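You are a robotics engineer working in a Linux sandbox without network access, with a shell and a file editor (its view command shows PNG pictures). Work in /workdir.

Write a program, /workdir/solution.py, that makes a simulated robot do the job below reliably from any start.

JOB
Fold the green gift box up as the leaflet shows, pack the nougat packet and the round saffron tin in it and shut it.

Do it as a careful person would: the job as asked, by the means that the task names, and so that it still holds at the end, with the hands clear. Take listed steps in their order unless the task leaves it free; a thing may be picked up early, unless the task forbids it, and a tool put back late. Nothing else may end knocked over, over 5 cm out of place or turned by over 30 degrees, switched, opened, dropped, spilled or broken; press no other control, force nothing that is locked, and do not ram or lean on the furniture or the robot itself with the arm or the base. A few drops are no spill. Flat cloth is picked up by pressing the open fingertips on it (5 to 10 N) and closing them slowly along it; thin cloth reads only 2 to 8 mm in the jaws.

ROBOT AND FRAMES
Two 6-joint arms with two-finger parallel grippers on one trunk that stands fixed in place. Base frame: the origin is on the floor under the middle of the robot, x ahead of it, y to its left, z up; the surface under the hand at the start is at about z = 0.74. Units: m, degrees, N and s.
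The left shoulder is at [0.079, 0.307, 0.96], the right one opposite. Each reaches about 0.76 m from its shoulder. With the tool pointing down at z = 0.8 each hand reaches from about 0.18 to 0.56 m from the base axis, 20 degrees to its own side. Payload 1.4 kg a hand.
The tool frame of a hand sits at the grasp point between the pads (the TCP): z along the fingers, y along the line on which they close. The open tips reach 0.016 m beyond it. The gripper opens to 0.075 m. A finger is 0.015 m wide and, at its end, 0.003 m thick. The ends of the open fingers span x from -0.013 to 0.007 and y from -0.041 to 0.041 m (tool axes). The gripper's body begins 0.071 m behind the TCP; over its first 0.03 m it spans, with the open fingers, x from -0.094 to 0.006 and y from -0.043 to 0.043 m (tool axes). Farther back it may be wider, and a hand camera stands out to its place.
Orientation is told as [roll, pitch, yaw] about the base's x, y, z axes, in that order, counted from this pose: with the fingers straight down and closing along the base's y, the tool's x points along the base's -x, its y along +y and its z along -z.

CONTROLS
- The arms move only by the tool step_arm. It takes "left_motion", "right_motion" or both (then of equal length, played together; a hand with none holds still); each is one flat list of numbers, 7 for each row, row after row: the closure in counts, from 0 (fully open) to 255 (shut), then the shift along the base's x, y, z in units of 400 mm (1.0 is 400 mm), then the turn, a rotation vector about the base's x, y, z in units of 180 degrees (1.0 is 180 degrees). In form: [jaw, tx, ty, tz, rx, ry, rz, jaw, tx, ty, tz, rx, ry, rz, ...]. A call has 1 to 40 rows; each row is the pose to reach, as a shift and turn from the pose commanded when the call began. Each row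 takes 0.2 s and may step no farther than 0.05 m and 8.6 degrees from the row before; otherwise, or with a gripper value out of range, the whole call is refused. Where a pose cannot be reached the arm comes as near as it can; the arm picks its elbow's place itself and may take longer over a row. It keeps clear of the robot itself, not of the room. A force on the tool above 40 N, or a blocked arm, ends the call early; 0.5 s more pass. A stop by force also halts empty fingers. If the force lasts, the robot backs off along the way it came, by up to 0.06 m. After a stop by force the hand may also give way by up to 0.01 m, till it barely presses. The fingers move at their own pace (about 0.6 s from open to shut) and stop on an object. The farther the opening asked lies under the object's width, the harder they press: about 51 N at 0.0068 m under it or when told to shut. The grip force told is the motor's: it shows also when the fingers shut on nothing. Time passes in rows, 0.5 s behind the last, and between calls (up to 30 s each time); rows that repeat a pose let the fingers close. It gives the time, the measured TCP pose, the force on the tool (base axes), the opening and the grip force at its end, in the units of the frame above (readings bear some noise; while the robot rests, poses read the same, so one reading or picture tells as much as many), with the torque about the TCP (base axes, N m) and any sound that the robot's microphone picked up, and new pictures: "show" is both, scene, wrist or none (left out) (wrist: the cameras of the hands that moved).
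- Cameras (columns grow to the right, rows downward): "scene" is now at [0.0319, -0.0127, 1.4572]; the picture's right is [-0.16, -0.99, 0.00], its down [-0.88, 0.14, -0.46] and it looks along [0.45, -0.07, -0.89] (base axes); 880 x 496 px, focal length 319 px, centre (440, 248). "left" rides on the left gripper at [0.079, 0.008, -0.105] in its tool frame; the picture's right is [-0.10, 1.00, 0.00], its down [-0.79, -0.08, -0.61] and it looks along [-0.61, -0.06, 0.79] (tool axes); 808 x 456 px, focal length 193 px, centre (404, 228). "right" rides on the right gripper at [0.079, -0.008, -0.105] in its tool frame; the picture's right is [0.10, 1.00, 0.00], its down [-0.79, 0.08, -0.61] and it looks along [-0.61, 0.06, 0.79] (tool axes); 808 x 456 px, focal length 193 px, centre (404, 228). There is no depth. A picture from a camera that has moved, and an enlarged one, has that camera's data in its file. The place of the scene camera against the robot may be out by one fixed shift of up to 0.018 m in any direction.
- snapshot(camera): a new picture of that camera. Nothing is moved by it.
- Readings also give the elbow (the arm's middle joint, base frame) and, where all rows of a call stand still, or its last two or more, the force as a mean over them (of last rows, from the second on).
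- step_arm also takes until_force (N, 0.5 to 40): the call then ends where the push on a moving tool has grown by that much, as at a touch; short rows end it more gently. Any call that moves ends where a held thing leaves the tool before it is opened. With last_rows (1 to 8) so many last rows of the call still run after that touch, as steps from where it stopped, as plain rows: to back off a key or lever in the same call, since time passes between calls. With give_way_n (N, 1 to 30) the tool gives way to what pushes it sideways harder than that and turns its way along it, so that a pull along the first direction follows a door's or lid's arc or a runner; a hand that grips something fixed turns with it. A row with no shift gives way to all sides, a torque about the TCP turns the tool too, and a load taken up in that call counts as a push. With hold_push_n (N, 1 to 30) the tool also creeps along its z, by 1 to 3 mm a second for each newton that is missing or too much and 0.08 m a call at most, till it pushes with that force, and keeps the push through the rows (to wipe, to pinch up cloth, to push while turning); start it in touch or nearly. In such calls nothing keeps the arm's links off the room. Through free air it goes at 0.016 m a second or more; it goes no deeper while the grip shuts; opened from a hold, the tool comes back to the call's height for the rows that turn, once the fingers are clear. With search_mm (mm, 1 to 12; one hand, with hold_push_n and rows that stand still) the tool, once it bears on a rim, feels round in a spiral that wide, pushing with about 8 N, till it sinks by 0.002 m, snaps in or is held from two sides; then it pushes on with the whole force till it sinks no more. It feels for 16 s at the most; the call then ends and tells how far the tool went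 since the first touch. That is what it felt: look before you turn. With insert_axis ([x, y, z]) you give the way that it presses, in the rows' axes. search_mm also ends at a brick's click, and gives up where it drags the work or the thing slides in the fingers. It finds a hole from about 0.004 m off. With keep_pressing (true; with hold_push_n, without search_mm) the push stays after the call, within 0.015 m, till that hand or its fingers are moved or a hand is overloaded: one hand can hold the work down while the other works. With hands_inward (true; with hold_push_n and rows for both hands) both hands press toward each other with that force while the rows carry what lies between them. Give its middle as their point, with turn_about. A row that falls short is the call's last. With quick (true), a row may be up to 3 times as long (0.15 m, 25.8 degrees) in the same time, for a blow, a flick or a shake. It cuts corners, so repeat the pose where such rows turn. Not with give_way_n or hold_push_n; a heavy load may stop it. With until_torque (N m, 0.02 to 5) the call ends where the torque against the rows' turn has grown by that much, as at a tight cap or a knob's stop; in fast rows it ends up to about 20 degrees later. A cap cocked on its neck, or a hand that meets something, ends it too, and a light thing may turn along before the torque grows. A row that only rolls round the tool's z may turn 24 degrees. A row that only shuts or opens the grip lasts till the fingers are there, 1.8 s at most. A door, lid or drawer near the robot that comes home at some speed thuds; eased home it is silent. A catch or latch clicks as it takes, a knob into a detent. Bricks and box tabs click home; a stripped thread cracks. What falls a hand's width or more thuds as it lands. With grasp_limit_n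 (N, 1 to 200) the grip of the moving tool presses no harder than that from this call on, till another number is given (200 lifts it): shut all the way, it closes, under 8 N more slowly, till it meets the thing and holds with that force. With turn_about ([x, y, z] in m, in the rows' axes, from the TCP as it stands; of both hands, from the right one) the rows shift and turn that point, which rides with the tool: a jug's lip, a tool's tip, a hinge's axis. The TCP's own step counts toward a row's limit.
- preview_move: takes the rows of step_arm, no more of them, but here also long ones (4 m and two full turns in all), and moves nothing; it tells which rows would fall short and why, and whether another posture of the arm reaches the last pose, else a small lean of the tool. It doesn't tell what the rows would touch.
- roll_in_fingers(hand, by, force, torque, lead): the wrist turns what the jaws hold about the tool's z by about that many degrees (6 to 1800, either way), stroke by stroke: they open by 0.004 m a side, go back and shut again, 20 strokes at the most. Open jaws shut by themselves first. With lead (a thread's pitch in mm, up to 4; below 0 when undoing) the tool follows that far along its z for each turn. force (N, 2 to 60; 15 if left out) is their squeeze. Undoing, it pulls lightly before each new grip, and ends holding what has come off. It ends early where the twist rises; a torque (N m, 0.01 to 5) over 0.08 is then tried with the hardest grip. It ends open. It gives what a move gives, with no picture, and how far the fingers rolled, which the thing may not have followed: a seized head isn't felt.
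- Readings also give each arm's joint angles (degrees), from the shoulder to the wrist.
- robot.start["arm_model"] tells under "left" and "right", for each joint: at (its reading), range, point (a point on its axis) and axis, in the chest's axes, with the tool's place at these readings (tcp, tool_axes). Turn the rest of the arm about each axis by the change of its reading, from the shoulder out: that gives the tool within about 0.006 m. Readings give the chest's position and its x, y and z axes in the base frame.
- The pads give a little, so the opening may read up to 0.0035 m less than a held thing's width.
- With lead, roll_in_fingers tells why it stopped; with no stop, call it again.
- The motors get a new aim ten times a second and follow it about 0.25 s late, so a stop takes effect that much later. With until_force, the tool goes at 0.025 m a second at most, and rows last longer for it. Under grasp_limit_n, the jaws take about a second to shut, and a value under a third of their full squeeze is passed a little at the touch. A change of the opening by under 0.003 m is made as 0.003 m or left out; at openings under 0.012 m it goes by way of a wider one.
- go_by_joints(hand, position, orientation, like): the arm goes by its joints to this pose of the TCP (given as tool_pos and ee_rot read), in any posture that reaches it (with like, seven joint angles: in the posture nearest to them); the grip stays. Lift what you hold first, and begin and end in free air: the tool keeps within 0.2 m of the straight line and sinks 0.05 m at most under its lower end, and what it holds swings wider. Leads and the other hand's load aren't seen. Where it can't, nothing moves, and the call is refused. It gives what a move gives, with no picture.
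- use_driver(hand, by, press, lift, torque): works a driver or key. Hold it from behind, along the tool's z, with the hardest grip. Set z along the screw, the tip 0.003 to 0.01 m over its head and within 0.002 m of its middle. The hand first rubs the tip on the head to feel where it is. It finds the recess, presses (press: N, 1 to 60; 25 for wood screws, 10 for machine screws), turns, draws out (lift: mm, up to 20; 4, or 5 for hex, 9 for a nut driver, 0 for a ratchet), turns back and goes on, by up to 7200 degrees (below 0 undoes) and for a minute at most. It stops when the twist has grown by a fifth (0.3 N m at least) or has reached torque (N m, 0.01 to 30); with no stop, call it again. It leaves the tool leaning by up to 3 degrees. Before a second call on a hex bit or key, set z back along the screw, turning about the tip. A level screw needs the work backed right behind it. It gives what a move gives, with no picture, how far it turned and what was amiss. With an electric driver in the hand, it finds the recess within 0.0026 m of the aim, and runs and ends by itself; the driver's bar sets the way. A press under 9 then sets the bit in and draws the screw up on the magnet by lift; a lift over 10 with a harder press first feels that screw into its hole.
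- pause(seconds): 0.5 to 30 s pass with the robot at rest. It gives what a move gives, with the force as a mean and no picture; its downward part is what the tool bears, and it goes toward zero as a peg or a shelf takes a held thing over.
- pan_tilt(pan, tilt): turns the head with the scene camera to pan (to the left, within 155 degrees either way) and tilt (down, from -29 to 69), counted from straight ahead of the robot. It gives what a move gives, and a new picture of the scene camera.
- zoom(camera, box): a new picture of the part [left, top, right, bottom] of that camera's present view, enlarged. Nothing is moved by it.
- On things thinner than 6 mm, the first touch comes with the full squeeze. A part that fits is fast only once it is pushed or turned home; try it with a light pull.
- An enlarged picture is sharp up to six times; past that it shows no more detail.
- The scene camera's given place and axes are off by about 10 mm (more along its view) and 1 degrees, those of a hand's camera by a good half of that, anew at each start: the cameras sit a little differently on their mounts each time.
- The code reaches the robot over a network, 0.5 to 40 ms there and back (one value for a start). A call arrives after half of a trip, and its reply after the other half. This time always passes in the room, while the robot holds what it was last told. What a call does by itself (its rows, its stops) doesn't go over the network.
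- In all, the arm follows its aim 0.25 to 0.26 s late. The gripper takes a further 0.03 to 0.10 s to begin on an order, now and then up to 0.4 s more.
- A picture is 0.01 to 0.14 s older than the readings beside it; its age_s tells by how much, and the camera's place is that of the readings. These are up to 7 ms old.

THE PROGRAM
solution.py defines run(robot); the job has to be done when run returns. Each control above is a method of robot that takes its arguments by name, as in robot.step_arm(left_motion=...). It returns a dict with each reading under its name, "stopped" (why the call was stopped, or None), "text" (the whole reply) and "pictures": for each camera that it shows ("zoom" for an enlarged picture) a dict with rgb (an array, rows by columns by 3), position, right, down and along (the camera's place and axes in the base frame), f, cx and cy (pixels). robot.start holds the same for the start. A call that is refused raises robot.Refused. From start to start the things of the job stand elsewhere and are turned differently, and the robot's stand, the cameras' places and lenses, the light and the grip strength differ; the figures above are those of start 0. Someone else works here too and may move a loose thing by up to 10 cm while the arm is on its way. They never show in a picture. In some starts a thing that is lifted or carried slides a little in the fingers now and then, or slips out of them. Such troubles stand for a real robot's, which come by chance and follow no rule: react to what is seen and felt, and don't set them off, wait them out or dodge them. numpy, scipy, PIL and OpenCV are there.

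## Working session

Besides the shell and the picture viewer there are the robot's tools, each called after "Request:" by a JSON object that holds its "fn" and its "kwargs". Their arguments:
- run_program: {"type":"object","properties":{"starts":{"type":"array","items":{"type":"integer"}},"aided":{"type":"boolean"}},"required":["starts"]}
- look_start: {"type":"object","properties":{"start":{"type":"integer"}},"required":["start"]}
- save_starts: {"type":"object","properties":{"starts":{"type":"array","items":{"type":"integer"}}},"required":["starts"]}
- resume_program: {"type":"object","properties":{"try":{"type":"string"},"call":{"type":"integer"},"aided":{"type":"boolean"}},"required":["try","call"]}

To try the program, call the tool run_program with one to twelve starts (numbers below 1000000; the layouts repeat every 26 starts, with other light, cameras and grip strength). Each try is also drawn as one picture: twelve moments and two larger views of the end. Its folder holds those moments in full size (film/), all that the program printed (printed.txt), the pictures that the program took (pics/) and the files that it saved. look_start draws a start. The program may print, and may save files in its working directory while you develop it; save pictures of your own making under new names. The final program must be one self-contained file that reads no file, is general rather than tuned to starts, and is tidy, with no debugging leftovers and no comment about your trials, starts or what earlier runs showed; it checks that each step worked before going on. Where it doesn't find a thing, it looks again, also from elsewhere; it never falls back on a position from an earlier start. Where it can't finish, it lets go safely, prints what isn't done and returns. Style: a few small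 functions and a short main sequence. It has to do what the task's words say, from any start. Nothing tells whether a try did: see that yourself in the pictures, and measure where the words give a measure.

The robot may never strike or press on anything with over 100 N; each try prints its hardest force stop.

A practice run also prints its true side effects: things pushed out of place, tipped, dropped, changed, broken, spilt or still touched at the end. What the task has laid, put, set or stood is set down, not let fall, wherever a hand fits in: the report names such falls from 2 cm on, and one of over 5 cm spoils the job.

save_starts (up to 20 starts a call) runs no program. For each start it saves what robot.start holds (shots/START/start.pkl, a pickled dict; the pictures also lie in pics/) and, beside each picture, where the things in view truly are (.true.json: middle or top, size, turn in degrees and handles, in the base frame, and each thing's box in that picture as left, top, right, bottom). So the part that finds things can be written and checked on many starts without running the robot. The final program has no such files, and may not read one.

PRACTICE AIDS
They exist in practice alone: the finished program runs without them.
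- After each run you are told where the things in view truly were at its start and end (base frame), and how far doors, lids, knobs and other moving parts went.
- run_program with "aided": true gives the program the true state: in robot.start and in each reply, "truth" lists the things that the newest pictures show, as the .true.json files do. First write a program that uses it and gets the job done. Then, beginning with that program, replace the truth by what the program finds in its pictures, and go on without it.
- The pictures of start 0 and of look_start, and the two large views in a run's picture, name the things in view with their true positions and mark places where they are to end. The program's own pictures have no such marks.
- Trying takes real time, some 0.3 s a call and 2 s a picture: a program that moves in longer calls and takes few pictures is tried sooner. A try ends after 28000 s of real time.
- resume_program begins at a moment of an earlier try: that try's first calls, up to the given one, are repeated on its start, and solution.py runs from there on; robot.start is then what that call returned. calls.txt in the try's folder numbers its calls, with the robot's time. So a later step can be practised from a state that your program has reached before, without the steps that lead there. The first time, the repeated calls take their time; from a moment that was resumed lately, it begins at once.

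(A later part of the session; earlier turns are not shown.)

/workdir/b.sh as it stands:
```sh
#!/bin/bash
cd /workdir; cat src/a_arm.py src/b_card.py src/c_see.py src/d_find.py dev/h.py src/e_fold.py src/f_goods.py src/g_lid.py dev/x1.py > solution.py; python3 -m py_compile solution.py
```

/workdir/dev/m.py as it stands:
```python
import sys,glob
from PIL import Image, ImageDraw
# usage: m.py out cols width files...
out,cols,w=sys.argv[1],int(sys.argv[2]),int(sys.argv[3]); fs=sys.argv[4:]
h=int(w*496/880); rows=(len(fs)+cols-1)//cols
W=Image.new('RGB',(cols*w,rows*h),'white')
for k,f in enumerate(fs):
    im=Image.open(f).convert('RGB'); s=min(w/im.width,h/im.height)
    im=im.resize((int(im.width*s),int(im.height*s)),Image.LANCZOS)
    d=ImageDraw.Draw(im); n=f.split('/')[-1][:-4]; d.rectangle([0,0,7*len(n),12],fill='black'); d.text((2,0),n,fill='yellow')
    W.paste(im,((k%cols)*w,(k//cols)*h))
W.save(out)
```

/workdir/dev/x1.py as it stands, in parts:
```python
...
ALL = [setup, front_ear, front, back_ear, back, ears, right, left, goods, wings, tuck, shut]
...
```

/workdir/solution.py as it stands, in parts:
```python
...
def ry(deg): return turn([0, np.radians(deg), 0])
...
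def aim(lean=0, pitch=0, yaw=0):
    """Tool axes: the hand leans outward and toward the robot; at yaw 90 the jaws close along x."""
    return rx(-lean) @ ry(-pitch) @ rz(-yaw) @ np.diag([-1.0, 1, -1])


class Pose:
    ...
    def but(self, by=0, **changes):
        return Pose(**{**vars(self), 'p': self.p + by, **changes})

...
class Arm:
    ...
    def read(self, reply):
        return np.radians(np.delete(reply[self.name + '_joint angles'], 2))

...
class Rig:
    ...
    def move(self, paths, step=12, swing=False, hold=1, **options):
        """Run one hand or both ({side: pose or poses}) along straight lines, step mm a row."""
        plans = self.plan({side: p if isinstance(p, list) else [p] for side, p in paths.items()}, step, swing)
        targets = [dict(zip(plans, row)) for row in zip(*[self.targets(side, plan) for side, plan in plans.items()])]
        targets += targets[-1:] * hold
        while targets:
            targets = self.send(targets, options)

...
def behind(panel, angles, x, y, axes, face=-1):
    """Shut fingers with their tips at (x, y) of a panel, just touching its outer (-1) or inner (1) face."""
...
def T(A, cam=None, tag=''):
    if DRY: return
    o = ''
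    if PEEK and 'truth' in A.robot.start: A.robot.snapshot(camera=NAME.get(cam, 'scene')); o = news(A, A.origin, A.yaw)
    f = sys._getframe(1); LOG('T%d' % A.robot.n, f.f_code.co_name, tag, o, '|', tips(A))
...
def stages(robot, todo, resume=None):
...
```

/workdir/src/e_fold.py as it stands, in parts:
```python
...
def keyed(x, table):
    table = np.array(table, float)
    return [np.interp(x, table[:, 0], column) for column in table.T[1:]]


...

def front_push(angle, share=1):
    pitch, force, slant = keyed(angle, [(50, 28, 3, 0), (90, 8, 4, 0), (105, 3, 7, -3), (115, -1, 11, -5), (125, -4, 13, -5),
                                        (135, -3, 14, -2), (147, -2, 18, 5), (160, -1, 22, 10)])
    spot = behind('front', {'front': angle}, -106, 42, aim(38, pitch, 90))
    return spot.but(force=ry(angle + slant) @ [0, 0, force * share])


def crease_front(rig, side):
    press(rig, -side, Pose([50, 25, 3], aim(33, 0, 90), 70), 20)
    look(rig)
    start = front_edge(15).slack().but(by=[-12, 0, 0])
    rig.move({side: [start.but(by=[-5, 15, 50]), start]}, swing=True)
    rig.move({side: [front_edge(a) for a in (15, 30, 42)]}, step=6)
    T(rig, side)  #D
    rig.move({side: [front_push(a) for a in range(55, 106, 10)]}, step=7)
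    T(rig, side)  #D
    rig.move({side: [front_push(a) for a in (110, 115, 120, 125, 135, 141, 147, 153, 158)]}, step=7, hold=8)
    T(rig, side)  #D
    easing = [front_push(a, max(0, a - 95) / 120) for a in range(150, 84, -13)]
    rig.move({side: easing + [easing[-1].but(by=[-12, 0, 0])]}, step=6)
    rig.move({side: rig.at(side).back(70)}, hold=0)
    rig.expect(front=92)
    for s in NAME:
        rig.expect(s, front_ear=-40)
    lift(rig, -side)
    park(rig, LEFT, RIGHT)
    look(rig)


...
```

```bash
cd /workdir; cat runs/115_start0/log.txt; for k in 8 15 23; do echo "--- $k"; grep -E "miss|crease_front|FAILED" runs/115_start$k/log.txt; done; echo; grep -E "crease_front" runs/112_start4/log.txt
```

```text
L2 find_blank n320 moved(-36,-64)-0 box(11,-16,0)0 | 
L3 calibrate n329 moved(-1,0)-0 box(11,-16,0)0 | r(-1,0,-2) w0
L12 calibrate n331 moved(0,0)-0 box(11,-16,0)0 | r(2,1,2) w0
cal left [-0.  -0.8 -0.3  0.9 -1.6  0.2] [ 0.8 -3.2 -4.8] [-0.3 -0.1  0.1]
cal right [-0.4 -0.3  0.8  0.9  2.8  0.7] [-5.7 -0.3 -0.1] [-0.4 -0.2  0.1]
res [0.1 0.2 0.2 0.2 0.3 0.4] 0.8 6
S14 nou 1.33 (384,-327,762) -76 true-seen (1,12,3) -75.0 0
S16 saf 1.43 (293,-351,762) 0 true-seen (3,13,3) -75.0 0
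y 130.0
  miss (2,21,0) (12,-26,1)
  miss (-13,-4,-1) (-17,1,1)
L24 slide n356 moved(1,-18)0 box(0,7,1)0 | 
  miss (-1,9,0) (1,-11,1)
  miss (-1,-2,0) (2,1,1)
  miss (-1,-3,1) (2,1,1)
  miss (-1,-5,0) (2,4,1)
L33 slide n348 moved(0,-3)-0 box(0,7,1)1 | 
L34 calibrate n349 moved(0,0)0 box(0,7,1)1 | 
L63 calibrate n350 moved(0,0)0 box(0,7,1)1 | 
cal left [ 0.1 -0.  -0.3 -0.2 -2.   0.1] [ 0.2 -3.2 -8. ] [-0.4  0.2  0.1]
cal right [-0.6 -0.3  1.1  0.7  2.7  0.9] [-5.7  0.1  0.8] [-0.3 -0.2  0. ]
res [1.  0.8 1.1 0.7 0.9 0.8] 2.4 26
L64 setup n349 moved(0,0)-0 box(-1,9,1)1 | 
== setup 64 267s
L66 front_ear n312 moved(0,0)0 box(-1,9,0)1 | l(-7,1,2) w59
T70 pry up Rfe=6 box(-1,9,0)1 | l(-7,1,1) w59 r(-1,-3,-8) w71
T72 pry top Rfe=29 box(-1,9,0)1 | l(-7,1,1) w59 r(-1,7,-13) w71
L74 pry n260 moved(0,0)-0 Rfe=10 box(-1,9,0)1 | l(-7,0,1) w59 r(0,0,0) w41
T78 lift_by_ear  Rfe=44 box(-1,9,0)1 | l(-7,1,2) w59 r(-4,-1,-1) w2
T80 lift_by_ear  FW=46 box(-1,9,0)1 | l(-7,1,2) w59 r(-2,1,2) w2
L85 lift_by_ear n273 moved(0,0)0 FW=15 Rfe=9 box(-1,8,0)1 | l(-8,1,2) w59 r(1,1,0) w0
== front_ear 87 355s
L89 crease_front n309 moved(0,0)0 box(-1,9,0)1 | l(-6,2,2) w69
T92 crease_front  FW=31 box(-1,9,0)1 | l(-7,2,2) w69 r(-7,2,-2) w0
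T94 crease_front  FW=110 box(0,9,1)1 | l(-7,2,1) w69 r(10,-6,2) w0
T96 crease_front  FW=64 box(2,7,0)2 | l(-5,2,1) w69 r(36,30,-23) w0
L101 crease_front n261 moved(3,-2)1 FW=58[92] Lfe=-0[-39] Rfe=9[-41] box(-1,9,1)1 | 
== front 101 418s
FAILED back_ear: the left hand closed on nothing ['back_ear:1188', 'shift:745']
--- 8
  miss (4,-2,0) (0,5,0)
  miss (6,2,0) (3,2,1)
  miss (7,3,0) (3,0,0)
  miss (7,4,-1) (5,-1,1)
  miss (0,-3,0) (-1,2,0)
  miss (0,4,0) (-1,-3,0)
L89 crease_front n313 moved(0,0)0 box(10,-3,0)-0 | l(-4,2,0) w70
T92 crease_front  FW=38 box(10,-3,0)-0 | l(-5,3,-1) w70 r(-2,3,0) w0
T94 crease_front  FW=112 box(10,-3,1)-0 | l(-4,2,0) w70 r(10,-8,3) w0
T96 crease_front  FW=62 box(11,-4,0)-0 | l(-4,2,0) w70 r(37,29,-22) w0
L101 crease_front n262 moved(1,0)0 FW=59[92] Lfe=-0[-41] Rfe=9[-39] box(10,-4,1)-1 | 
FAILED back_ear: the left hand closed on nothing ['back_ear:1188', 'shift:745']
--- 15
  miss (-7,-5,-1) (-11,5,1)
  miss (6,-1,-1) (2,-1,1)
  miss (-5,-4,-1) (-6,3,0)
  miss (5,1,0) (1,-2,0)
L87 crease_front n318 moved(0,0)-0 box(-9,1,0)-1 | l(-6,1,2) w70
T90 crease_front  FW=34 box(-9,1,0)-1 | l(-5,2,2) w70 r(-5,2,-2) w0
T92 crease_front  FW=111 box(-8,1,1)0 | l(-6,1,2) w70 r(11,-5,4) w0
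T94 crease_front  FW=62 box(-8,1,0)0 | l(-5,1,2) w70 r(39,32,-22) w0
L99 crease_front n262 moved(1,0)0 FW=57[92] Lfe=-0[-40] Rfe=9[-40] box(-9,1,1)-0 | 
FAILED back_ear: the left hand closed on nothing ['back_ear:1188', 'shift:745']
--- 23
  miss (1,-5,1) (-1,12,1)
  miss (-1,8,1) (-5,-3,1)
  miss (0,-4,0) (-1,3,1)
  miss (-4,1,1) (-1,-2,1)
L85 crease_front n312 moved(0,0)-0 box(2,-10,0)-2 | l(-5,1,0) w70
T88 crease_front  FW=35 box(2,-10,0)-2 | l(-5,1,0) w70 r(-5,2,-1) w0
T90 crease_front  FW=110 box(2,-10,1)-1 | l(-4,2,0) w70 r(10,-4,3) w0
T92 crease_front  FW=65 box(5,-11,0)0 | l(-3,1,0) w70 r(43,37,-22) w0
L97 crease_front n259 moved(3,-2)2 FW=57[91] Lfe=-1[-41] Rfe=9[-41] box(1,-9,1)-2 | l(3,2,3) w70
FAILED back_ear: the left hand closed on nothing ['back_ear:1188', 'shift:745']

L132 crease_front n303 moved(0,0)0 box(5,-9,0)-1 | l(-6,2,0) w70
T135 crease_front  FW=42 box(5,-9,0)-1 | l(-5,2,0) w70 r(2,0,0) w0
T137 crease_front  FW=98 box(5,-9,1)-1 | l(-5,1,0) w70 r(1,-5,4) w0
T139 crease_front  FW=160 Lfe=-76 Rfe=-76 box(8,-10,0)-0 | l(-4,2,0) w70 r(8,0,-4) w0
L144 crease_front n338 moved(4,0)1 FW=90 Lfe=-40 Rfe=-40 box(4,-9,1)-2 | 
```

```bash
cd /workdir && P=runs/115_start0/pics && ls $P | grep png | tail -8; Q=runs/112_start4/pics; ls $Q | grep png | sed -n 1,400p | awk -F_ '$1>140 && $1<175' | tr '\n' ' '; grep -n "" runs/112_start4/calls.txt | sed -n 133,140p | cut -c1-100; diff <(sed -n '/^def front_edge/,/^def ear_push/p' runs/112_start4/solution.py) <(sed -n '/^def front_edge/,/^def ear_push/p' solution.py)
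```

```text
105_right.png
107_right.png
113_zoom.png
118_zoom.png
121_right.png
123_right.png
126_right.png
131_zoom.png
143_zoom.png 147_right.png 150_right.png 152_zoom.png 156_right.png 158_right.png 163_zoom.png 167_zoom.png 171_right.png 173_right.png 133:133 342.0 s step_arm
134:134 344.6 s step_arm
135:135 344.6 s snapshot
136:136 347.9 s step_arm
137:137 347.9 s snapshot
138:138 352.9 s step_arm
139:139 352.9 s snapshot
140:140 357.4 s step_arm
16c16
<     press(rig, -side, Pose([50, 25, 3], aim(33, 0, 90), 70), 22)
---
>     press(rig, -side, Pose([50, 25, 3], aim(33, 0, 90), 70), 20)
```

```bash
cd /workdir && P=runs/115_start0/pics; Q=runs/112_start4/pics; python3 dev/m.py /tmp/m.png 3 640 $P/121_right.png $P/123_right.png $P/126_right.png $Q/169_right.png $Q/171_right.png $Q/173_right.png 2>/dev/null || python3 dev/m.py /tmp/m.png 3 640 $P/121_right.png $P/123_right.png $P/126_right.png $Q/171_right.png $Q/173_right.png $Q/17[5-7]_right.png
```

```text
(no output)
```

View /tmp/m.png

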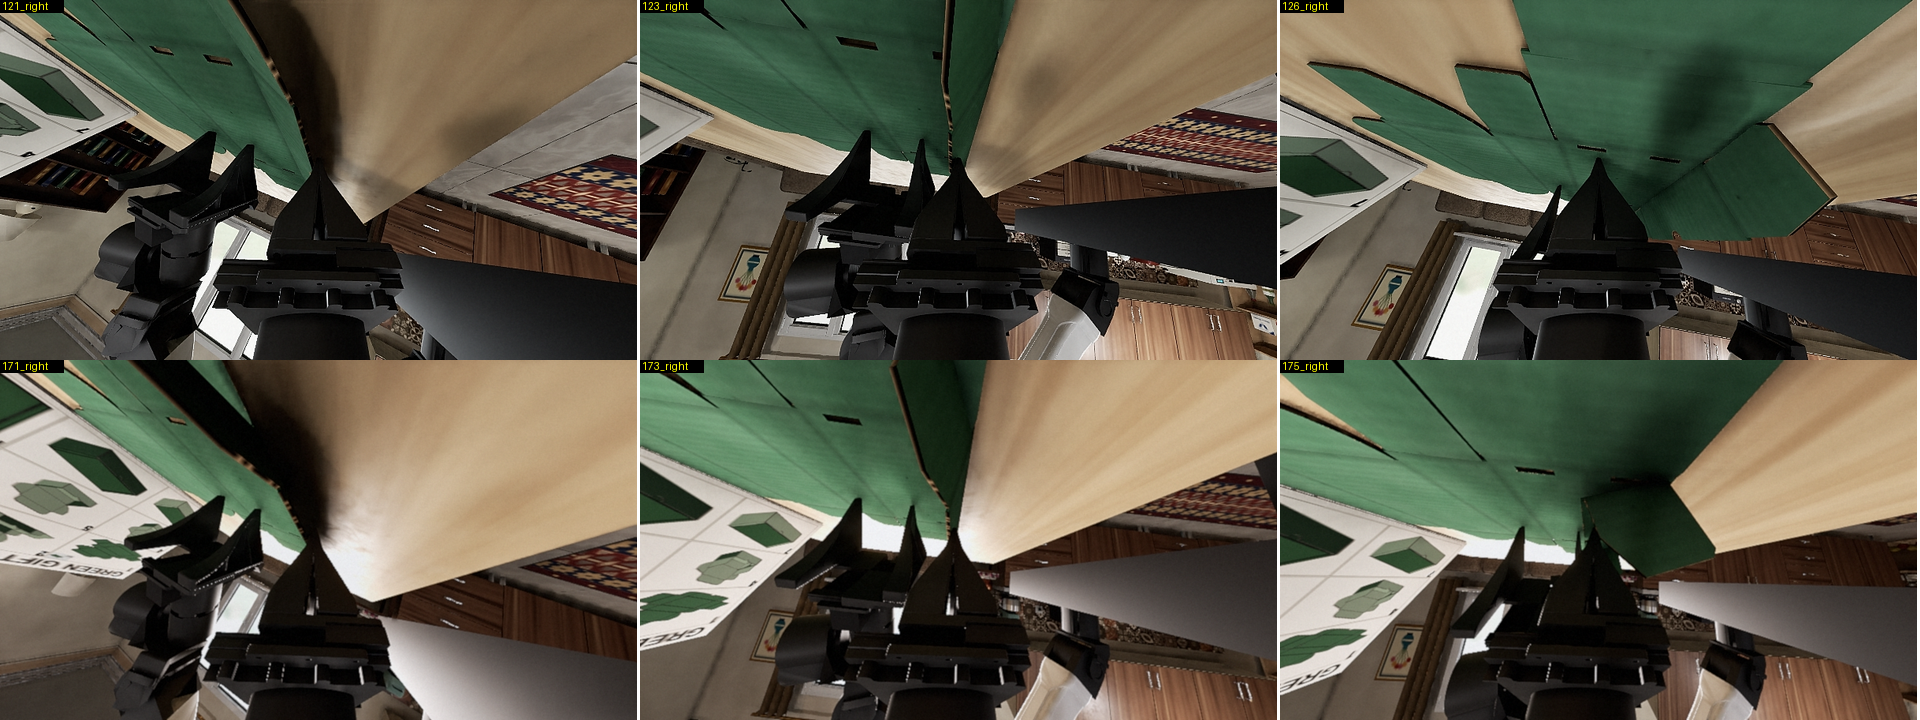

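```bash
cd /workdir && python3 - <<'E'
p='src/e_fold.py'; s=open(p).read()
old=s[s.index("def front_push"):s.index("def crease_front")]
new='''def front_push(angle, share=1):
    x, pitch, force, slant = keyed(angle, [(50, -106, 28, 3, 0), (90, -98, 8, 4, 10), (105, -97, 3, 6, 10), (115, -98, -1, 12, 5),
                                           (125, -99, -4, 15, 0), (135, -101, -3, 16, 0), (147, -103, -2, 19, 5), (160, -104, -1, 23, 10)])
    spot = behind('front', {'front': angle}, x, 42, aim(38, pitch, 90))
    return spot.but(force=ry(angle + slant) @ [0, 0, force * share])


'''
s=s.replace(old,new)
s=s.replace("""    rig.move({side: [front_push(a) for a in (110, 115, 120, 125, 135, 141, 147, 153, 158)]}, step=7, hold=8)
""","""    rig.move({side: [front_push(a) for a in (110, 115)]}, step=7)
    T(rig, side)  #D
    rig.move({side: [front_push(a) for a in (120, 125)]}, step=7)
    T(rig, side)  #D
    rig.move({side: [front_push(a) for a in (135, 141, 147, 153, 158)]}, step=7, hold=8)
""")
open(p,'w').write(s)
E
cat > dev/r.sh <<'E'
#!/bin/bash
# r.sh FIRST LAST [run stage]: choose the stages that solution.py runs
cd /workdir
if [ -z "$3" ]; then R="stages(robot, ALL[$1:$2])"; else R="stages(robot, ALL[$1:$2], ('$3', '$4'))"; grep "^== $4 " runs/$3/log.txt; fi
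sed -i "\$s/.*/    $R/" dev/x1.py && ./b.sh
E
chmod +x dev/r.sh; dev/r.sh 2 6 115_start0 front_ear; CHK=1 python3 dev/dry.py 345,130 2>&1 | tail -20
```

```text
== front_ear 87 355s
[345.0, 130.0, 740.0]
   crease_back:831<back:1197 r table/cam=-4@26/38
   crease_back:835<back:1197 r*table/cam=1@4/26
   press:681<ears:1201 l*wing/f+=4@10/24
   square:920<right:1205 r lid/body=-1@20/21 r tuck/body=2@20/21 r wing/body=-1@20/21
   pinch:689<square:921 r lid/body=-1@0/3 r tuck/body=2@0/3 r wing/body=-1@0/3
   square:922<right:1205 r lid/body=-1@0/8 r wing/body=-1@0/8
   square:922<right:1205 r lid/body=-1@6/8 r wing/body=-1@6/8
   square:924<right:1205 r lid/body=-1@0/2 r wing/body=-1@0/2
   let_go:695<square:925 r lid/body=2@0/2 r wing/body=2@0/2
   flatten_wing:1108<fold_wings:1130 r wing/body=2@0/1
   flatten_wing:1108<fold_wings:1134 l wing/body=0@0/1
ok
```

Request:
{"fn": "resume_program", "kwargs": {"try": "115_start0", "call": 87, "aided": true}}

```text
start 0: the program ran to its end; ended at 536 s after 111 calls; force stops 0; side effects: gift box is still touched; picture: runs/116_start0/film.png
truly, at the start (base frame, m): green gift box middle [0.345, 0.05, 0.741], turned -90.0 degrees; nougat packet middle [0.385, -0.315, 0.756], turned -75.0 degrees; green gift box inside top [0.349, 0.05, 0.743], turned -90.0 degrees; round saffron tin middle [0.296, -0.338, 0.756], turned -75.0 degrees; sweets board middle [0.339, -0.327, 0.744], turned -75.0 degrees; green gift box left inner wall middle [0.345, 0.238, 0.741], turned to 0.0 degrees (shut 90.0, open 0.0); green gift box left wall top middle [0.345, 0.206, 0.741], turned to 0.0 degrees (shut 90.0, open 0.0); green gift box right inner wall middle [0.345, -0.138, 0.741], turned to 0.0 degrees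 (shut 90.0, open 0.0); green gift box left outer wall middle [0.345, 0.173, 0.741], turned to -0.0 degrees (shut 90.0, open 0.0); green gift box right wall top middle [0.345, -0.106, 0.741], turned to 0.0 degrees (shut 90.0, open 0.0); green gift box left front ear middle [0.26, 0.165, 0.741], turned to -0.0 degrees (shut 90.0, open 0.0); green gift box right outer wall middle [0.345, -0.073, 0.741], turned to -0.0 degrees (shut 90.0, open 0.0); green gift box left back ear middle [0.43, 0.165, 0.741], turned to 0.0 degrees (shut 90.0, open 0.0); green gift box right back ear middle [0.43, -0.065, 0.741], turned to 0.0 degrees (shut 90.0, open 0.0); green gift box right front ear middle [0.26, -0.065, 0.741], turned to -0.0 degrees (shut 90.0, open 0.0); green gift box right lid wing middle [0.516, -0.054, 0.741], turned to 0.0 degrees (shut 90.0, open 0.0)
truly, at the end (base frame, m): green gift box middle [0.38, 0.137, 0.741], turned -88.0 degrees; green gift box inside top [0.384, 0.138, 0.743], turned -88.0 degrees; round saffron tin middle [0.296, -0.338, 0.756], turned -75.0 degrees; green gift box left front ear middle [0.34, 0.229, 0.773], turned to 81.6 degrees (shut 90.0, open 0.0); green gift box left back ear middle [0.416, 0.232, 0.775], turned to 81.6 degrees (shut 90.0, open 0.0); green gift box left outer wall middle [0.375, 0.26, 0.742], turned to 0.0 degrees (shut 90.0, open 0.0); green gift box front wall middle [0.319, 0.135, 0.77], turned to 80.3 degrees (shut 90.0, open 0.0); green gift box back wall middle [0.444, 0.14, 0.77], turned to 74.9 degrees (shut 90.0, open 0.0); green gift box right front ear middle [0.347, 0.042, 0.773], turned to 80.3 degrees (shut 90.0, open 0.0); green gift box right wall top middle [0.386, -0.018, 0.742], turned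 to 1.1 degrees (shut 90.0, open 0.0); green gift box right inner wall middle [0.387, -0.051, 0.742], turned to 0.1 degrees (shut 90.0, open 0.0); green gift box right outer wall middle [0.385, 0.014, 0.742], turned to 0.1 degrees (shut 90.0, open 0.0); green gift box left wall top middle [0.374, 0.293, 0.742], turned to 1.1 degrees (shut 90.0, open 0.0); green gift box right back ear middle [0.424, 0.046, 0.775], turned to 82.8 degrees (shut 90.0, open 0.0); green gift box left inner wall middle [0.373, 0.325, 0.743], turned to 1.1 degrees (shut 90.0, open 0.0); green gift box lid middle [0.483, 0.141, 0.844], turned to -19.2 degrees (shut 90.0, open 0.0)
truly, parts that move: green gift box left inner wall turns from 90 (shut) to 0 (open) degrees: 0 at the start, 0 to 1.2 on the way, 1.1 at the end; green gift box left wall top turns from 90 (shut) to 0 (open) degrees: 0 at the start, -0.2 to 1.6 on the way, 1.1 at the end; green gift box right inner wall turns from 90 (shut) to 0 (open) degrees: 0 at the start, 0 to 0.1 on the way, 0.1 at the end; green gift box left outer wall turns from 90 (shut) to 0 (open) degrees: -0 at the start, -2 to 0.1 on the way, 0 at the end; green gift box right wall top turns from 90 (shut) to 0 (open) degrees: 0 at the start, -0.1 to 1.2 on the way, 1.1 at the end; green gift box left front ear turns from 90 (shut) to 0 (open) degrees: -0 at the start, -78.9 to 155.7 on the way, 81.6 at the end; green gift box right outer wall turns from 90 (shut) to 0 (open) degrees: -0 at the start, -0.2 to 0.7 on the way, 0.1 at the end; green gift box left back ear turns from 90 (shut) to 0 (open) degrees: 0 at the start, -78.1 to 157.1 on the way, 81.6 at the end
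done
```

```bash
cd /workdir && cat runs/116_start0/log.txt
```

```text
L89 crease_front n316 moved(0,0)-0 FW=15 box(-1,9,0)1 | l(-7,2,2) w69
T92 crease_front  FW=32 Rfe=9 box(-1,9,0)1 | l(-6,2,2) w69 r(-7,4,-3) w0
T94 crease_front  FW=104 box(1,8,1)1 | l(-6,2,1) w69 r(7,-9,6) w0
T96 crease_front  FW=136 Lfe=-3 Rfe=-2 box(2,8,0)2 | l(-5,2,1) w70 r(31,-1,3) w0
T98 crease_front  FW=143 Lfe=-15 Rfe=-17 box(2,8,0)2 | l(-6,2,1) w70 r(30,0,-1) w0
T100 crease_front  FW=162 Lfe=-79 Rfe=-79 box(2,8,0)2 | l(-5,3,1) w70 r(13,-1,-5) w0
L105 crease_front n341 moved(3,-1)1 FW=92 Lfe=-41 Rfe=-41 box(-1,9,1)1 | 
== front 105 79s
L112 draw_to n340 moved(2,0)1 box(-1,8,1)1 | 
L114 back_ear n280 moved(0,0)-0 box(-1,9,0)1 | r(-8,5,-2) w56
T118 pry up Lbe=8 box(-1,8,0)0 | l(-1,-3,-8) w70 r(-7,4,-1) w56
T120 pry top Lbe=35 box(-1,8,0)0 | l(-2,5,-9) w70 r(-7,4,-1) w56
L122 pry n281 moved(0,0)-0 Lbe=13 box(-1,8,0)0 | l(-2,-1,0) w40 r(-7,4,-1) w56
T126 lift_by_ear  Lbe=44 box(-1,8,0)0 | l(2,0,2) w2 r(-7,4,0) w56
T128 lift_by_ear  BW=47 box(-2,9,0)1 | l(1,2,3) w2 r(-7,3,0) w56
L133 lift_by_ear n291 moved(-1,0)1 BW=12 Lbe=9 box(-1,9,0)1 | l(-2,2,-2) w0 r(-7,4,-1) w56
== back_ear 135 190s
L137 back n310 moved(0,0)-0 FW=86 box(-1,8,0)1 | l(-8,4,-1) w0
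T141 crease_back  BW=87 LID=10 Rwg=-3 box(-2,7,0)1 | l(-8,3,-1) w0 r(1,-2,-5) w2
L144 crease_back n264 moved(-7,-2)1 Lbe=2 Rwg=-18 box(-1,7,1)1 | l(-2,1,0) w0 r(-4,3,-5) w2
T146 crease_back  BW=136 Lbe=-1 box(-2,7,1)1 | l(-1,1,-2) w0 r(-5,2,-6) w2
T148 crease_back  BW=149 LID=-21 Lbe=-30 Rbe=-30 Rwg=-14 box(-6,5,0)1 | l(0,1,3) w0 r(-2,1,0) w2
T153 crease_back  BW=162 Lbe=-78 Rbe=-78 Rwg=-4 box(-6,5,0)1 | l(-4,1,-3) w0 r(0,0,1) w60
L157 crease_back n317 moved(-7,-2)2 Lbe=-43 box(-1,8,0)0 | 
== back 157 297s
L164 draw_to n326 moved(-1,-2)-0 box(-1,8,1)1 | 
L166 ears n252 moved(0,1)-0 BW=94 FW=90 Rbe=-43 box(-1,9,0)1 | r(-6,1,1) w52
T170 fold_ear  BW=82 Lbe=157 box(-2,8,0)1 | l(4,0,2) w0 r(-7,1,1) w52
L173 fold_ear n257 moved(0,0)0 Lbe=82 box(-1,8,0)1 | l(1,0,1) w0 r(-7,2,0) w52
T177 fold_ear  FW=81 Lfe=156 box(-1,8,0)1 | l(-8,-2,0) w0 r(-7,1,1) w52
L180 fold_ear n257 moved(0,0)0 Lfe=82 box(-1,8,0)1 | l(0,1,0) w0 r(-7,1,1) w52
L184 ears n257 moved(0,0)0 box(-1,8,0)1 | l(-7,3,3) w52
T188 fold_ear  BW=75 Rbe=159 box(-1,8,0)1 | l(-8,3,2) w52 r(9,-4,6) w0
L191 fold_ear n264 moved(0,0)-0 Rbe=83 box(-1,7,0)1 | l(-8,3,2) w52 r(1,0,2) w0
T195 fold_ear  Rfe=154 box(-1,7,0)1 | l(-8,3,2) w52 r(-5,-3,1) w0
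L198 fold_ear n232 moved(0,0)-0 Rfe=80 box(-1,7,0)1 | l(-8,3,2) w52 r(1,-1,1) w0
== ears 198 441s
```

```bash
cd /workdir && python3 - <<'E'
p='src/e_fold.py'; s=open(p).read()
old=s[s.index("    x, pitch, force, slant = keyed"):s.index("    spot = behind('front'")]
new='''    x, pitch, force, slant = keyed(angle, [(50, -106, 28, 3, 0), (90, -98, 8, 4, 12), (105, -97, 3, 5, 15), (115, -98, -1, 6.5, 15),
                                           (125, -99, -4, 9, 12), (135, -101, -3, 13, 8), (147, -103, -2, 18, 8), (160, -104, -1, 23, 10)])
'''
s=s.replace(old,new)
s=s.replace("""    rig.move({side: [front_push(a) for a in (110, 115)]}, step=7)
    T(rig, side)  #D
    rig.move({side: [front_push(a) for a in (120, 125)]}, step=7)
""","""    rig.move({side: [front_push(a) for a in (115, 125)]}, step=7)
""")
open(p,'w').write(s)
E
dev/r.sh 0 99; CHK=0 python3 dev/dry.py 345,130 2>&1 | tail -20
```

```text
[345.0, 130.0, 740.0]
ok
```

Request:
{"fn": "run_program", "kwargs": {"starts": [0,8,15,23], "aided": true}}

```text
start 0: the program ran to its end; ended at 557 s after 205 calls; force stops 0; side effects: gift box is still touched; gift box front is still touched; gift box left back ear is still touched; picture: runs/117_start0/film.png
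truly, at the start (base frame, m): green gift box middle [0.345, 0.05, 0.741], turned -90.0 degrees; nougat packet middle [0.385, -0.315, 0.756], turned -75.0 degrees; green gift box inside top [0.349, 0.05, 0.743], turned -90.0 degrees; round saffron tin middle [0.296, -0.338, 0.756], turned -75.0 degrees; sweets board middle [0.339, -0.327, 0.744], turned -75.0 degrees; green gift box left inner wall middle [0.345, 0.238, 0.741], turned to 0.0 degrees (shut 90.0, open 0.0); green gift box left wall top middle [0.345, 0.206, 0.741], turned to 0.0 degrees (shut 90.0, open 0.0); green gift box right inner wall middle [0.345, -0.138, 0.741], turned to 0.0 degrees (shut 90.0, open 0.0); green gift box left outer wall middle [0.345, 0.173, 0.741], turned to -0.0 degrees (shut 90.0, open 0.0); green gift box right wall top middle [0.345, -0.106, 0.741], turned to 0.0 degrees (shut 90.0, open 0.0); green gift box left front ear middle [0.26, 0.165, 0.741], turned to -0.0 degrees (shut 90.0, open 0.0); green gift box right outer wall middle [0.345, -0.073, 0.741], turned to -0.0 degrees (shut 90.0, open 0.0); green gift box left back ear middle [0.43, 0.165, 0.741], turned to 0.0 degrees (shut 90.0, open 0.0); green gift box right back ear middle [0.43, -0.065, 0.741], turned to 0.0 degrees (shut 90.0, open 0.0); green gift box right front ear middle [0.26, -0.065, 0.741], turned to -0.0 degrees (shut 90.0, open 0.0); green gift box right lid wing middle [0.516, -0.054, 0.741], turned to 0.0 degrees (shut 90.0, open 0.0)
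truly, at the end (base frame, m): green gift box middle [0.397, 0.135, 0.741], turned -93.0 degrees; green gift box inside top [0.401, 0.135, 0.743], turned -93.0 degrees; green gift box right front ear middle [0.337, 0.027, 0.773], turned to 32.1 degrees (shut 90.0, open 0.0); green gift box left front ear middle [0.357, 0.232, 0.777], turned to 80.0 degrees (shut 90.0, open 0.0); green gift box right outer wall middle [0.392, 0.012, 0.742], turned to 0.0 degrees (shut 90.0, open 0.0); green gift box front wall middle [0.33, 0.138, 0.768], turned to 66.9 degrees (shut 90.0, open 0.0); green gift box right back ear middle [0.436, 0.04, 0.776], turned to 81.4 degrees (shut 90.0, open 0.0); green gift box left back ear middle [0.444, 0.221, 0.776], turned to 94.9 degrees (shut 90.0, open 0.0); green gift box left outer wall middle [0.403, 0.258, 0.742], turned to 0.0 degrees (shut 90.0, open 0.0); green gift box right wall top middle [0.39, -0.02, 0.742], turned to 0.9 degrees (shut 90.0, open 0.0); green gift box back wall middle [0.464, 0.132, 0.769], turned to 70.3 degrees (shut 90.0, open 0.0); green gift box right inner wall middle [0.389, -0.053, 0.742], turned to 0.1 degrees (shut 90.0, open 0.0); green gift box left wall top middle [0.405, 0.291, 0.742], turned to 0.9 degrees (shut 90.0, open 0.0); green gift box left inner wall middle [0.406, 0.323, 0.743], turned to 0.7 degrees (shut 90.0, open 0.0); green gift box right lid wing middle [0.506, 0.026, 0.839], turned to -4.4 degrees (shut 90.0, open 0.0); green gift box lid middle [0.509, 0.13, 0.839], turned to -20.0 degrees (shut 90.0, open 0.0)
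truly, parts that move: green gift box left inner wall turns from 90 (shut) to 0 (open) degrees: 0 at the start, 0 to 0.8 on the way, 0.7 at the end; green gift box left wall top turns from 90 (shut) to 0 (open) degrees: 0 at the start, -0.2 to 1.3 on the way, 0.9 at the end; green gift box right inner wall turns from 90 (shut) to 0 (open) degrees: 0 at the start, 0 to 0.1 on the way, 0.1 at the end; green gift box left outer wall turns from 90 (shut) to 0 (open) degrees: -0 at the start, -1.3 to 0.3 on the way, 0 at the end; green gift box right wall top turns from 90 (shut) to 0 (open) degrees: 0 at the start, -0.1 to 1.2 on the way, 0.9 at the end; green gift box left front ear turns from 90 (shut) to 0 (open) degrees: -0 at the start, -38.2 to 153.8 on the way, 80 at the end; green gift box right outer wall turns from 90 (shut) to 0 (open) degrees: -0 at the start, -0 to 0.5 on the way, 0 at the end; green gift box left back ear turns from 90 (shut) to 0 (open) degrees: 0 at the start, -77.8 to 160.1 on the way, 94.9 at the end
FAILED right: the right hand closed on nothing ['right:1203', 'square:919']

start 8: the program ran to its end; ended at 628 s after 240 calls; force stops 0; side effects: gift box right side is still touched; gift box right inner is still touched; picture: runs/117_start8/film.png
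truly, at the start (base frame, m): green gift box middle [0.445, 0.2, 0.741], turned -90.0 degrees; nougat packet middle [0.455, -0.159, 0.756], turned -31.0 degrees; green gift box inside top [0.449, 0.2, 0.743], turned -90.0 degrees; round saffron tin middle [0.407, -0.238, 0.756], turned -31.0 degrees; green gift box front wall middle [0.359, 0.2, 0.741], turned to 0.0 degrees (shut 90.0, open 0.0); green gift box left front ear middle [0.36, 0.315, 0.741], turned to -0.0 degrees (shut 90.0, open 0.0); green gift box left outer wall middle [0.445, 0.323, 0.741], turned to -0.0 degrees (shut 90.0, open 0.0); green gift box left wall top middle [0.445, 0.356, 0.741], turned to 0.0 degrees (shut 90.0, open 0.0); green gift box right front ear middle [0.36, 0.085, 0.741], turned to -0.0 degrees (shut 90.0, open 0.0); green gift box back wall middle [0.531, 0.2, 0.741], turned to -0.0 degrees (shut 90.0, open 0.0); green gift box left inner wall middle [0.445, 0.388, 0.741], turned to 0.0 degrees (shut 90.0, open 0.0); green gift box left back ear middle [0.53, 0.315, 0.741], turned to 0.0 degrees (shut 90.0, open 0.0); green gift box right outer wall middle [0.445, 0.077, 0.741], turned to -0.0 degrees (shut 90.0, open 0.0); green gift box right wall top middle [0.445, 0.044, 0.741], turned to 0.0 degrees (shut 90.0, open 0.0); green gift box right back ear middle [0.53, 0.085, 0.741], turned to 0.0 degrees (shut 90.0, open 0.0); green gift box right inner wall middle [0.445, 0.012, 0.741], turned to 0.0 degrees (shut 90.0, open 0.0)
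truly, at the end (base frame, m): green gift box middle [0.388, 0.152, 0.741], turned -89.0 degrees; nougat packet middle [0.419, -0.183, 0.756], turned -36.0 degrees; green gift box inside top [0.392, 0.153, 0.743], turned -89.0 degrees; round saffron tin middle [0.407, -0.239, 0.756], turned -31.0 degrees; green gift box right inner wall middle [0.389, 0.066, 0.775], turned to 118.2 degrees (shut 90.0, open 0.0); green gift box right outer wall middle [0.389, 0.059, 0.771], turned to 90.4 degrees (shut 90.0, open 0.0); green gift box right wall top middle [0.389, 0.063, 0.802], turned to 61.5 degrees (shut 90.0, open 0.0); green gift box right front ear middle [0.353, 0.062, 0.773], turned to 90.0 degrees (shut 90.0, open 0.0); green gift box right back ear middle [0.423, 0.063, 0.772], turned to 90.0 degrees (shut 90.0, open 0.0); green gift box front wall middle [0.327, 0.152, 0.77], turned to 81.6 degrees (shut 90.0, open 0.0); green gift box back wall middle [0.447, 0.153, 0.771], turned to 84.0 degrees (shut 90.0, open 0.0); green gift box right lid wing middle [0.477, 0.05, 0.85], turned to -4.0 degrees (shut 90.0, open 0.0); green gift box lid middle [0.474, 0.154, 0.85], turned to -19.5 degrees (shut 90.0, open 0.0); green gift box left front ear middle [0.35, 0.246, 0.773], turned to 79.6 degrees (shut 90.0, open 0.0); green gift box left back ear middle [0.421, 0.247, 0.772], turned to 80.4 degrees (shut 90.0, open 0.0); green gift box left lid wing middle [0.473, 0.257, 0.851], turned to 0.6 degrees (shut 90.0, open 0.0)
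truly, parts that move: green gift box front wall turns from 90 (shut) to 0 (open) degrees: 0 at the start, 0 to 148 on the way, 81.6 at the end; green gift box left front ear turns from 90 (shut) to 0 (open) degrees: -0 at the start, -31.3 to 152.8 on the way, 79.6 at the end; green gift box left outer wall turns from 90 (shut) to 0 (open) degrees: -0 at the start, -0.8 to 0.1 on the way, 0 at the end; green gift box left wall top turns from 90 (shut) to 0 (open) degrees: 0 at the start, -0.1 to 1.3 on the way, 1.1 at the end; green gift box right front ear turns from 90 (shut) to 0 (open) degrees: -0 at the start, -31.7 to 135 on the way, 90 at the end; green gift box back wall turns from 90 (shut) to 0 (open) degrees: -0 at the start, -0 to 162.3 on the way, 84 at the end; green gift box left inner wall turns from 90 (shut) to 0 (open) degrees: 0 at the start, 0 to 0.8 on the way, 0.8 at the end; green gift box left back ear turns from 90 (shut) to 0 (open) degrees: 0 at the start, -78.1 to 157.7 on the way, 80.4 at the end
FAILED right: the tabs of the right wall did not click ['right:1204']

start 15: the program ran to its end; ended at 270 s after 97 calls; force stops 1, the hardest at 40 N; side effects: gift box is still touched; gift box back is still touched; gift box front is still touched; picture: runs/117_start15/film.png
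truly, at the start (base frame, m): green gift box middle [0.445, 0.15, 0.741], turned -90.0 degrees; nougat packet middle [0.539, -0.248, 0.756], turned 72.0 degrees; green gift box inside top [0.449, 0.15, 0.743], turned -90.0 degrees; round saffron tin middle [0.627, -0.277, 0.756], turned 72.0 degrees; green gift box left front ear middle [0.36, 0.265, 0.741], turned to -0.0 degrees (shut 90.0, open 0.0); green gift box left inner wall middle [0.445, 0.338, 0.741], turned to 0.0 degrees (shut 90.0, open 0.0); green gift box left wall top middle [0.445, 0.306, 0.741], turned to 0.0 degrees (shut 90.0, open 0.0); green gift box left outer wall middle [0.445, 0.273, 0.741], turned to -0.0 degrees (shut 90.0, open 0.0); green gift box front wall middle [0.359, 0.15, 0.741], turned to 0.0 degrees (shut 90.0, open 0.0); green gift box left back ear middle [0.53, 0.265, 0.741], turned to 0.0 degrees (shut 90.0, open 0.0); sweets board middle [0.584, -0.263, 0.744], turned 72.0 degrees
truly, at the end (base frame, m): green gift box middle [0.405, 0.135, 0.741], turned -87.0 degrees; nougat packet middle [0.539, -0.248, 0.756], turned 72.0 degrees; green gift box inside top [0.409, 0.136, 0.743], turned -87.0 degrees; green gift box front wall middle [0.361, 0.133, 0.768], turned to 116.1 degrees (shut 90.0, open 0.0); green gift box back wall middle [0.491, 0.14, 0.741], turned to -0.0 degrees (shut 90.0, open 0.0); green gift box right front ear middle [0.367, 0.019, 0.766], turned to 2.7 degrees (shut 90.0, open 0.0); green gift box left back ear middle [0.484, 0.254, 0.742], turned to 0.5 degrees (shut 90.0, open 0.0); green gift box right outer wall middle [0.41, 0.013, 0.741], turned to -0.0 degrees (shut 90.0, open 0.0); green gift box left outer wall middle [0.399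, 0.258, 0.742], turned to 0.4 degrees (shut 90.0, open 0.0); green gift box left front ear middle [0.355, 0.248, 0.767], turned to 0.0 degrees (shut 90.0, open 0.0); green gift box right wall top middle [0.412, -0.02, 0.742], turned to 1.3 degrees (shut 90.0, open 0.0); green gift box lid middle [0.575, 0.144, 0.742], turned to 0.0 degrees (shut 90.0, open 0.0); green gift box left wall top middle [0.397, 0.291, 0.742], turned to -0.1 degrees (shut 90.0, open 0.0); green gift box left lid wing middle [0.571, 0.247, 0.742], turned to 0.5 degrees (shut 90.0, open 0.0); green gift box right back ear middle [0.494, 0.025, 0.742], turned to 0.0 degrees (shut 90.0, open 0.0); green gift box right inner wall middle [0.413, -0.052, 0.742], turned to 0.1 degrees (shut 90.0, open 0.0)
truly, parts that move: green gift box left front ear turns from 90 (shut) to 0 (open) degrees: -0 at the start, -0 to -0 on the way, 0 at the end; green gift box left inner wall turns from 90 (shut) to 0 (open) degrees: 0 at the start, 0 to 0.1 on the way, 0.1 at the end; green gift box left wall top turns from 90 (shut) to 0 (open) degrees: 0 at the start, -0.1 to 0 on the way, -0.1 at the end; green gift box left outer wall turns from 90 (shut) to 0 (open) degrees: -0 at the start, -0 to 0.4 on the way, 0.4 at the end; green gift box front wall turns from 90 (shut) to 0 (open) degrees: 0 at the start, 0 to 116.1 on the way, 116.1 at the end; green gift box left back ear turns from 90 (shut) to 0 (open) degrees: 0 at the start, 0 to 0.5 on the way, 0.5 at the end; green gift box right inner wall turns from 90 (shut) to 0 (open) degrees: 0 at the start, 0 to 0.1 on the way, 0.1 at the end; green gift box right wall top turns from 90 (shut) to 0 (open) degrees: 0 at the start, -0.1 to 1.3 on the way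, 1.3 at the end
FAILED front: a move ended early: stopped in row 5 (left hand): the force on the tool passed its limit at 40 N (the readings ['front:1186', 'crease_front:873', 'move:251']

start 23: the program ran to its end; ended at 881 s after 380 calls; force stops 0; side effects: none; picture: runs/117_start23/film.png
truly, at the start (base frame, m): green gift box middle [0.395, 0.25, 0.741], turned -90.0 degrees; nougat packet middle [0.423, -0.114, 0.756], turned -77.0 degrees; green gift box inside top [0.399, 0.25, 0.743], turned -90.0 degrees; round saffron tin middle [0.332, -0.134, 0.756], turned -77.0 degrees; green gift box front wall middle [0.309, 0.25, 0.741], turned to 0.0 degrees (shut 90.0, open 0.0); green gift box right front ear middle [0.31, 0.135, 0.741], turned to -0.0 degrees (shut 90.0, open 0.0); green gift box left front ear middle [0.31, 0.365, 0.741], turned to -0.0 degrees (shut 90.0, open 0.0); green gift box right outer wall middle [0.395, 0.127, 0.741], turned to -0.0 degrees (shut 90.0, open 0.0); green gift box left outer wall middle [0.395, 0.373, 0.741], turned to -0.0 degrees (shut 90.0, open 0.0); green gift box right wall top middle [0.395, 0.094, 0.741], turned to 0.0 degrees (shut 90.0, open 0.0); green gift box back wall middle [0.481, 0.25, 0.741], turned to -0.0 degrees (shut 90.0, open 0.0); green gift box left wall top middle [0.395, 0.406, 0.741], turned to 0.0 degrees (shut 90.0, open 0.0); green gift box right back ear middle [0.48, 0.135, 0.741], turned to 0.0 degrees (shut 90.0, open 0.0); green gift box right inner wall middle [0.395, 0.062, 0.741], turned to 0.0 degrees (shut 90.0, open 0.0); green gift box left back ear middle [0.48, 0.365, 0.741], turned to 0.0 degrees (shut 90.0, open 0.0); green gift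 box left inner wall middle [0.395, 0.438, 0.741], turned to 0.0 degrees (shut 90.0, open 0.0)
truly, at the end (base frame, m): green gift box middle [0.388, 0.105, 0.741], turned -91.0 degrees; sweets board middle [0.376, -0.124, 0.744], turned -77.0 degrees; green gift box right wall top middle [0.386, 0.015, 0.801], turned to 80.4 degrees (shut 90.0, open 0.0); green gift box left wall top middle [0.39, 0.196, 0.801], turned to 81.5 degrees (shut 90.0, open 0.0); green gift box right outer wall middle [0.386, 0.012, 0.771], turned to 89.6 degrees (shut 90.0, open 0.0); green gift box right front ear middle [0.354, 0.016, 0.77], turned to 89.5 degrees (shut 90.0, open 0.0); green gift box right lid wing middle [0.386, 0.028, 0.786], turned to 103.3 degrees (shut 90.0, open 0.0); green gift box right inner wall middle [0.386, 0.019, 0.773], turned to 98.8 degrees (shut 90.0, open 0.0); green gift box left front ear middle [0.359, 0.196, 0.77], turned to 89.5 degrees (shut 90.0, open 0.0); green gift box left outer wall middle [0.391, 0.199, 0.771], turned to 89.6 degrees (shut 90.0, open 0.0); green gift box left lid wing middle [0.39, 0.185, 0.785], turned to 96.4 degrees (shut 90.0, open 0.0); green gift box left inner wall middle [0.39, 0.192, 0.773], turned to 97.7 degrees (shut 90.0, open 0.0); green gift box left back ear middle [0.422, 0.195, 0.77], turned to 89.5 degrees (shut 90.0, open 0.0); green gift box lid middle [0.391, 0.105, 0.807], turned to 84.1 degrees (shut 90.0, open 0.0); green gift box tuck flap middle [0.336, 0.107, 0.787], turned to 94.4 degrees (shut 90.0, open 0.0); green gift box front wall middle [0.331, 0.107, 0.771], turned to 89.4 degrees (shut 90.0, open 0.0)
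truly, parts that move: green gift box front wall turns from 90 (shut) to 0 (open) degrees: 0 at the start, 0 to 152.6 on the way, 89.4 at the end; green gift box right front ear turns from 90 (shut) to 0 (open) degrees: -0 at the start, -48.7 to 156.6 on the way, 89.5 at the end; green gift box left front ear turns from 90 (shut) to 0 (open) degrees: -0 at the start, -48.7 to 155 on the way, 89.5 at the end; green gift box right outer wall turns from 90 (shut) to 0 (open) degrees: -0 at the start, -0 to 90.4 on the way, 89.6 at the end; green gift box left outer wall turns from 90 (shut) to 0 (open) degrees: -0 at the start, -2.1 to 90.5 on the way, 89.6 at the end; green gift box right wall top turns from 90 (shut) to 0 (open) degrees: 0 at the start, -0.1 to 91.4 on the way, 80.4 at the end; green gift box back wall turns from 90 (shut) to 0 (open) degrees: -0 at the start, -0 to 162.3 on the way, 91.3 at the end; green gift box left wall top turns from 90 (shut) to 0 (open) degrees: 0 at the start, -0.1 to 98.7 on the way, 81.5 at the end
done
```

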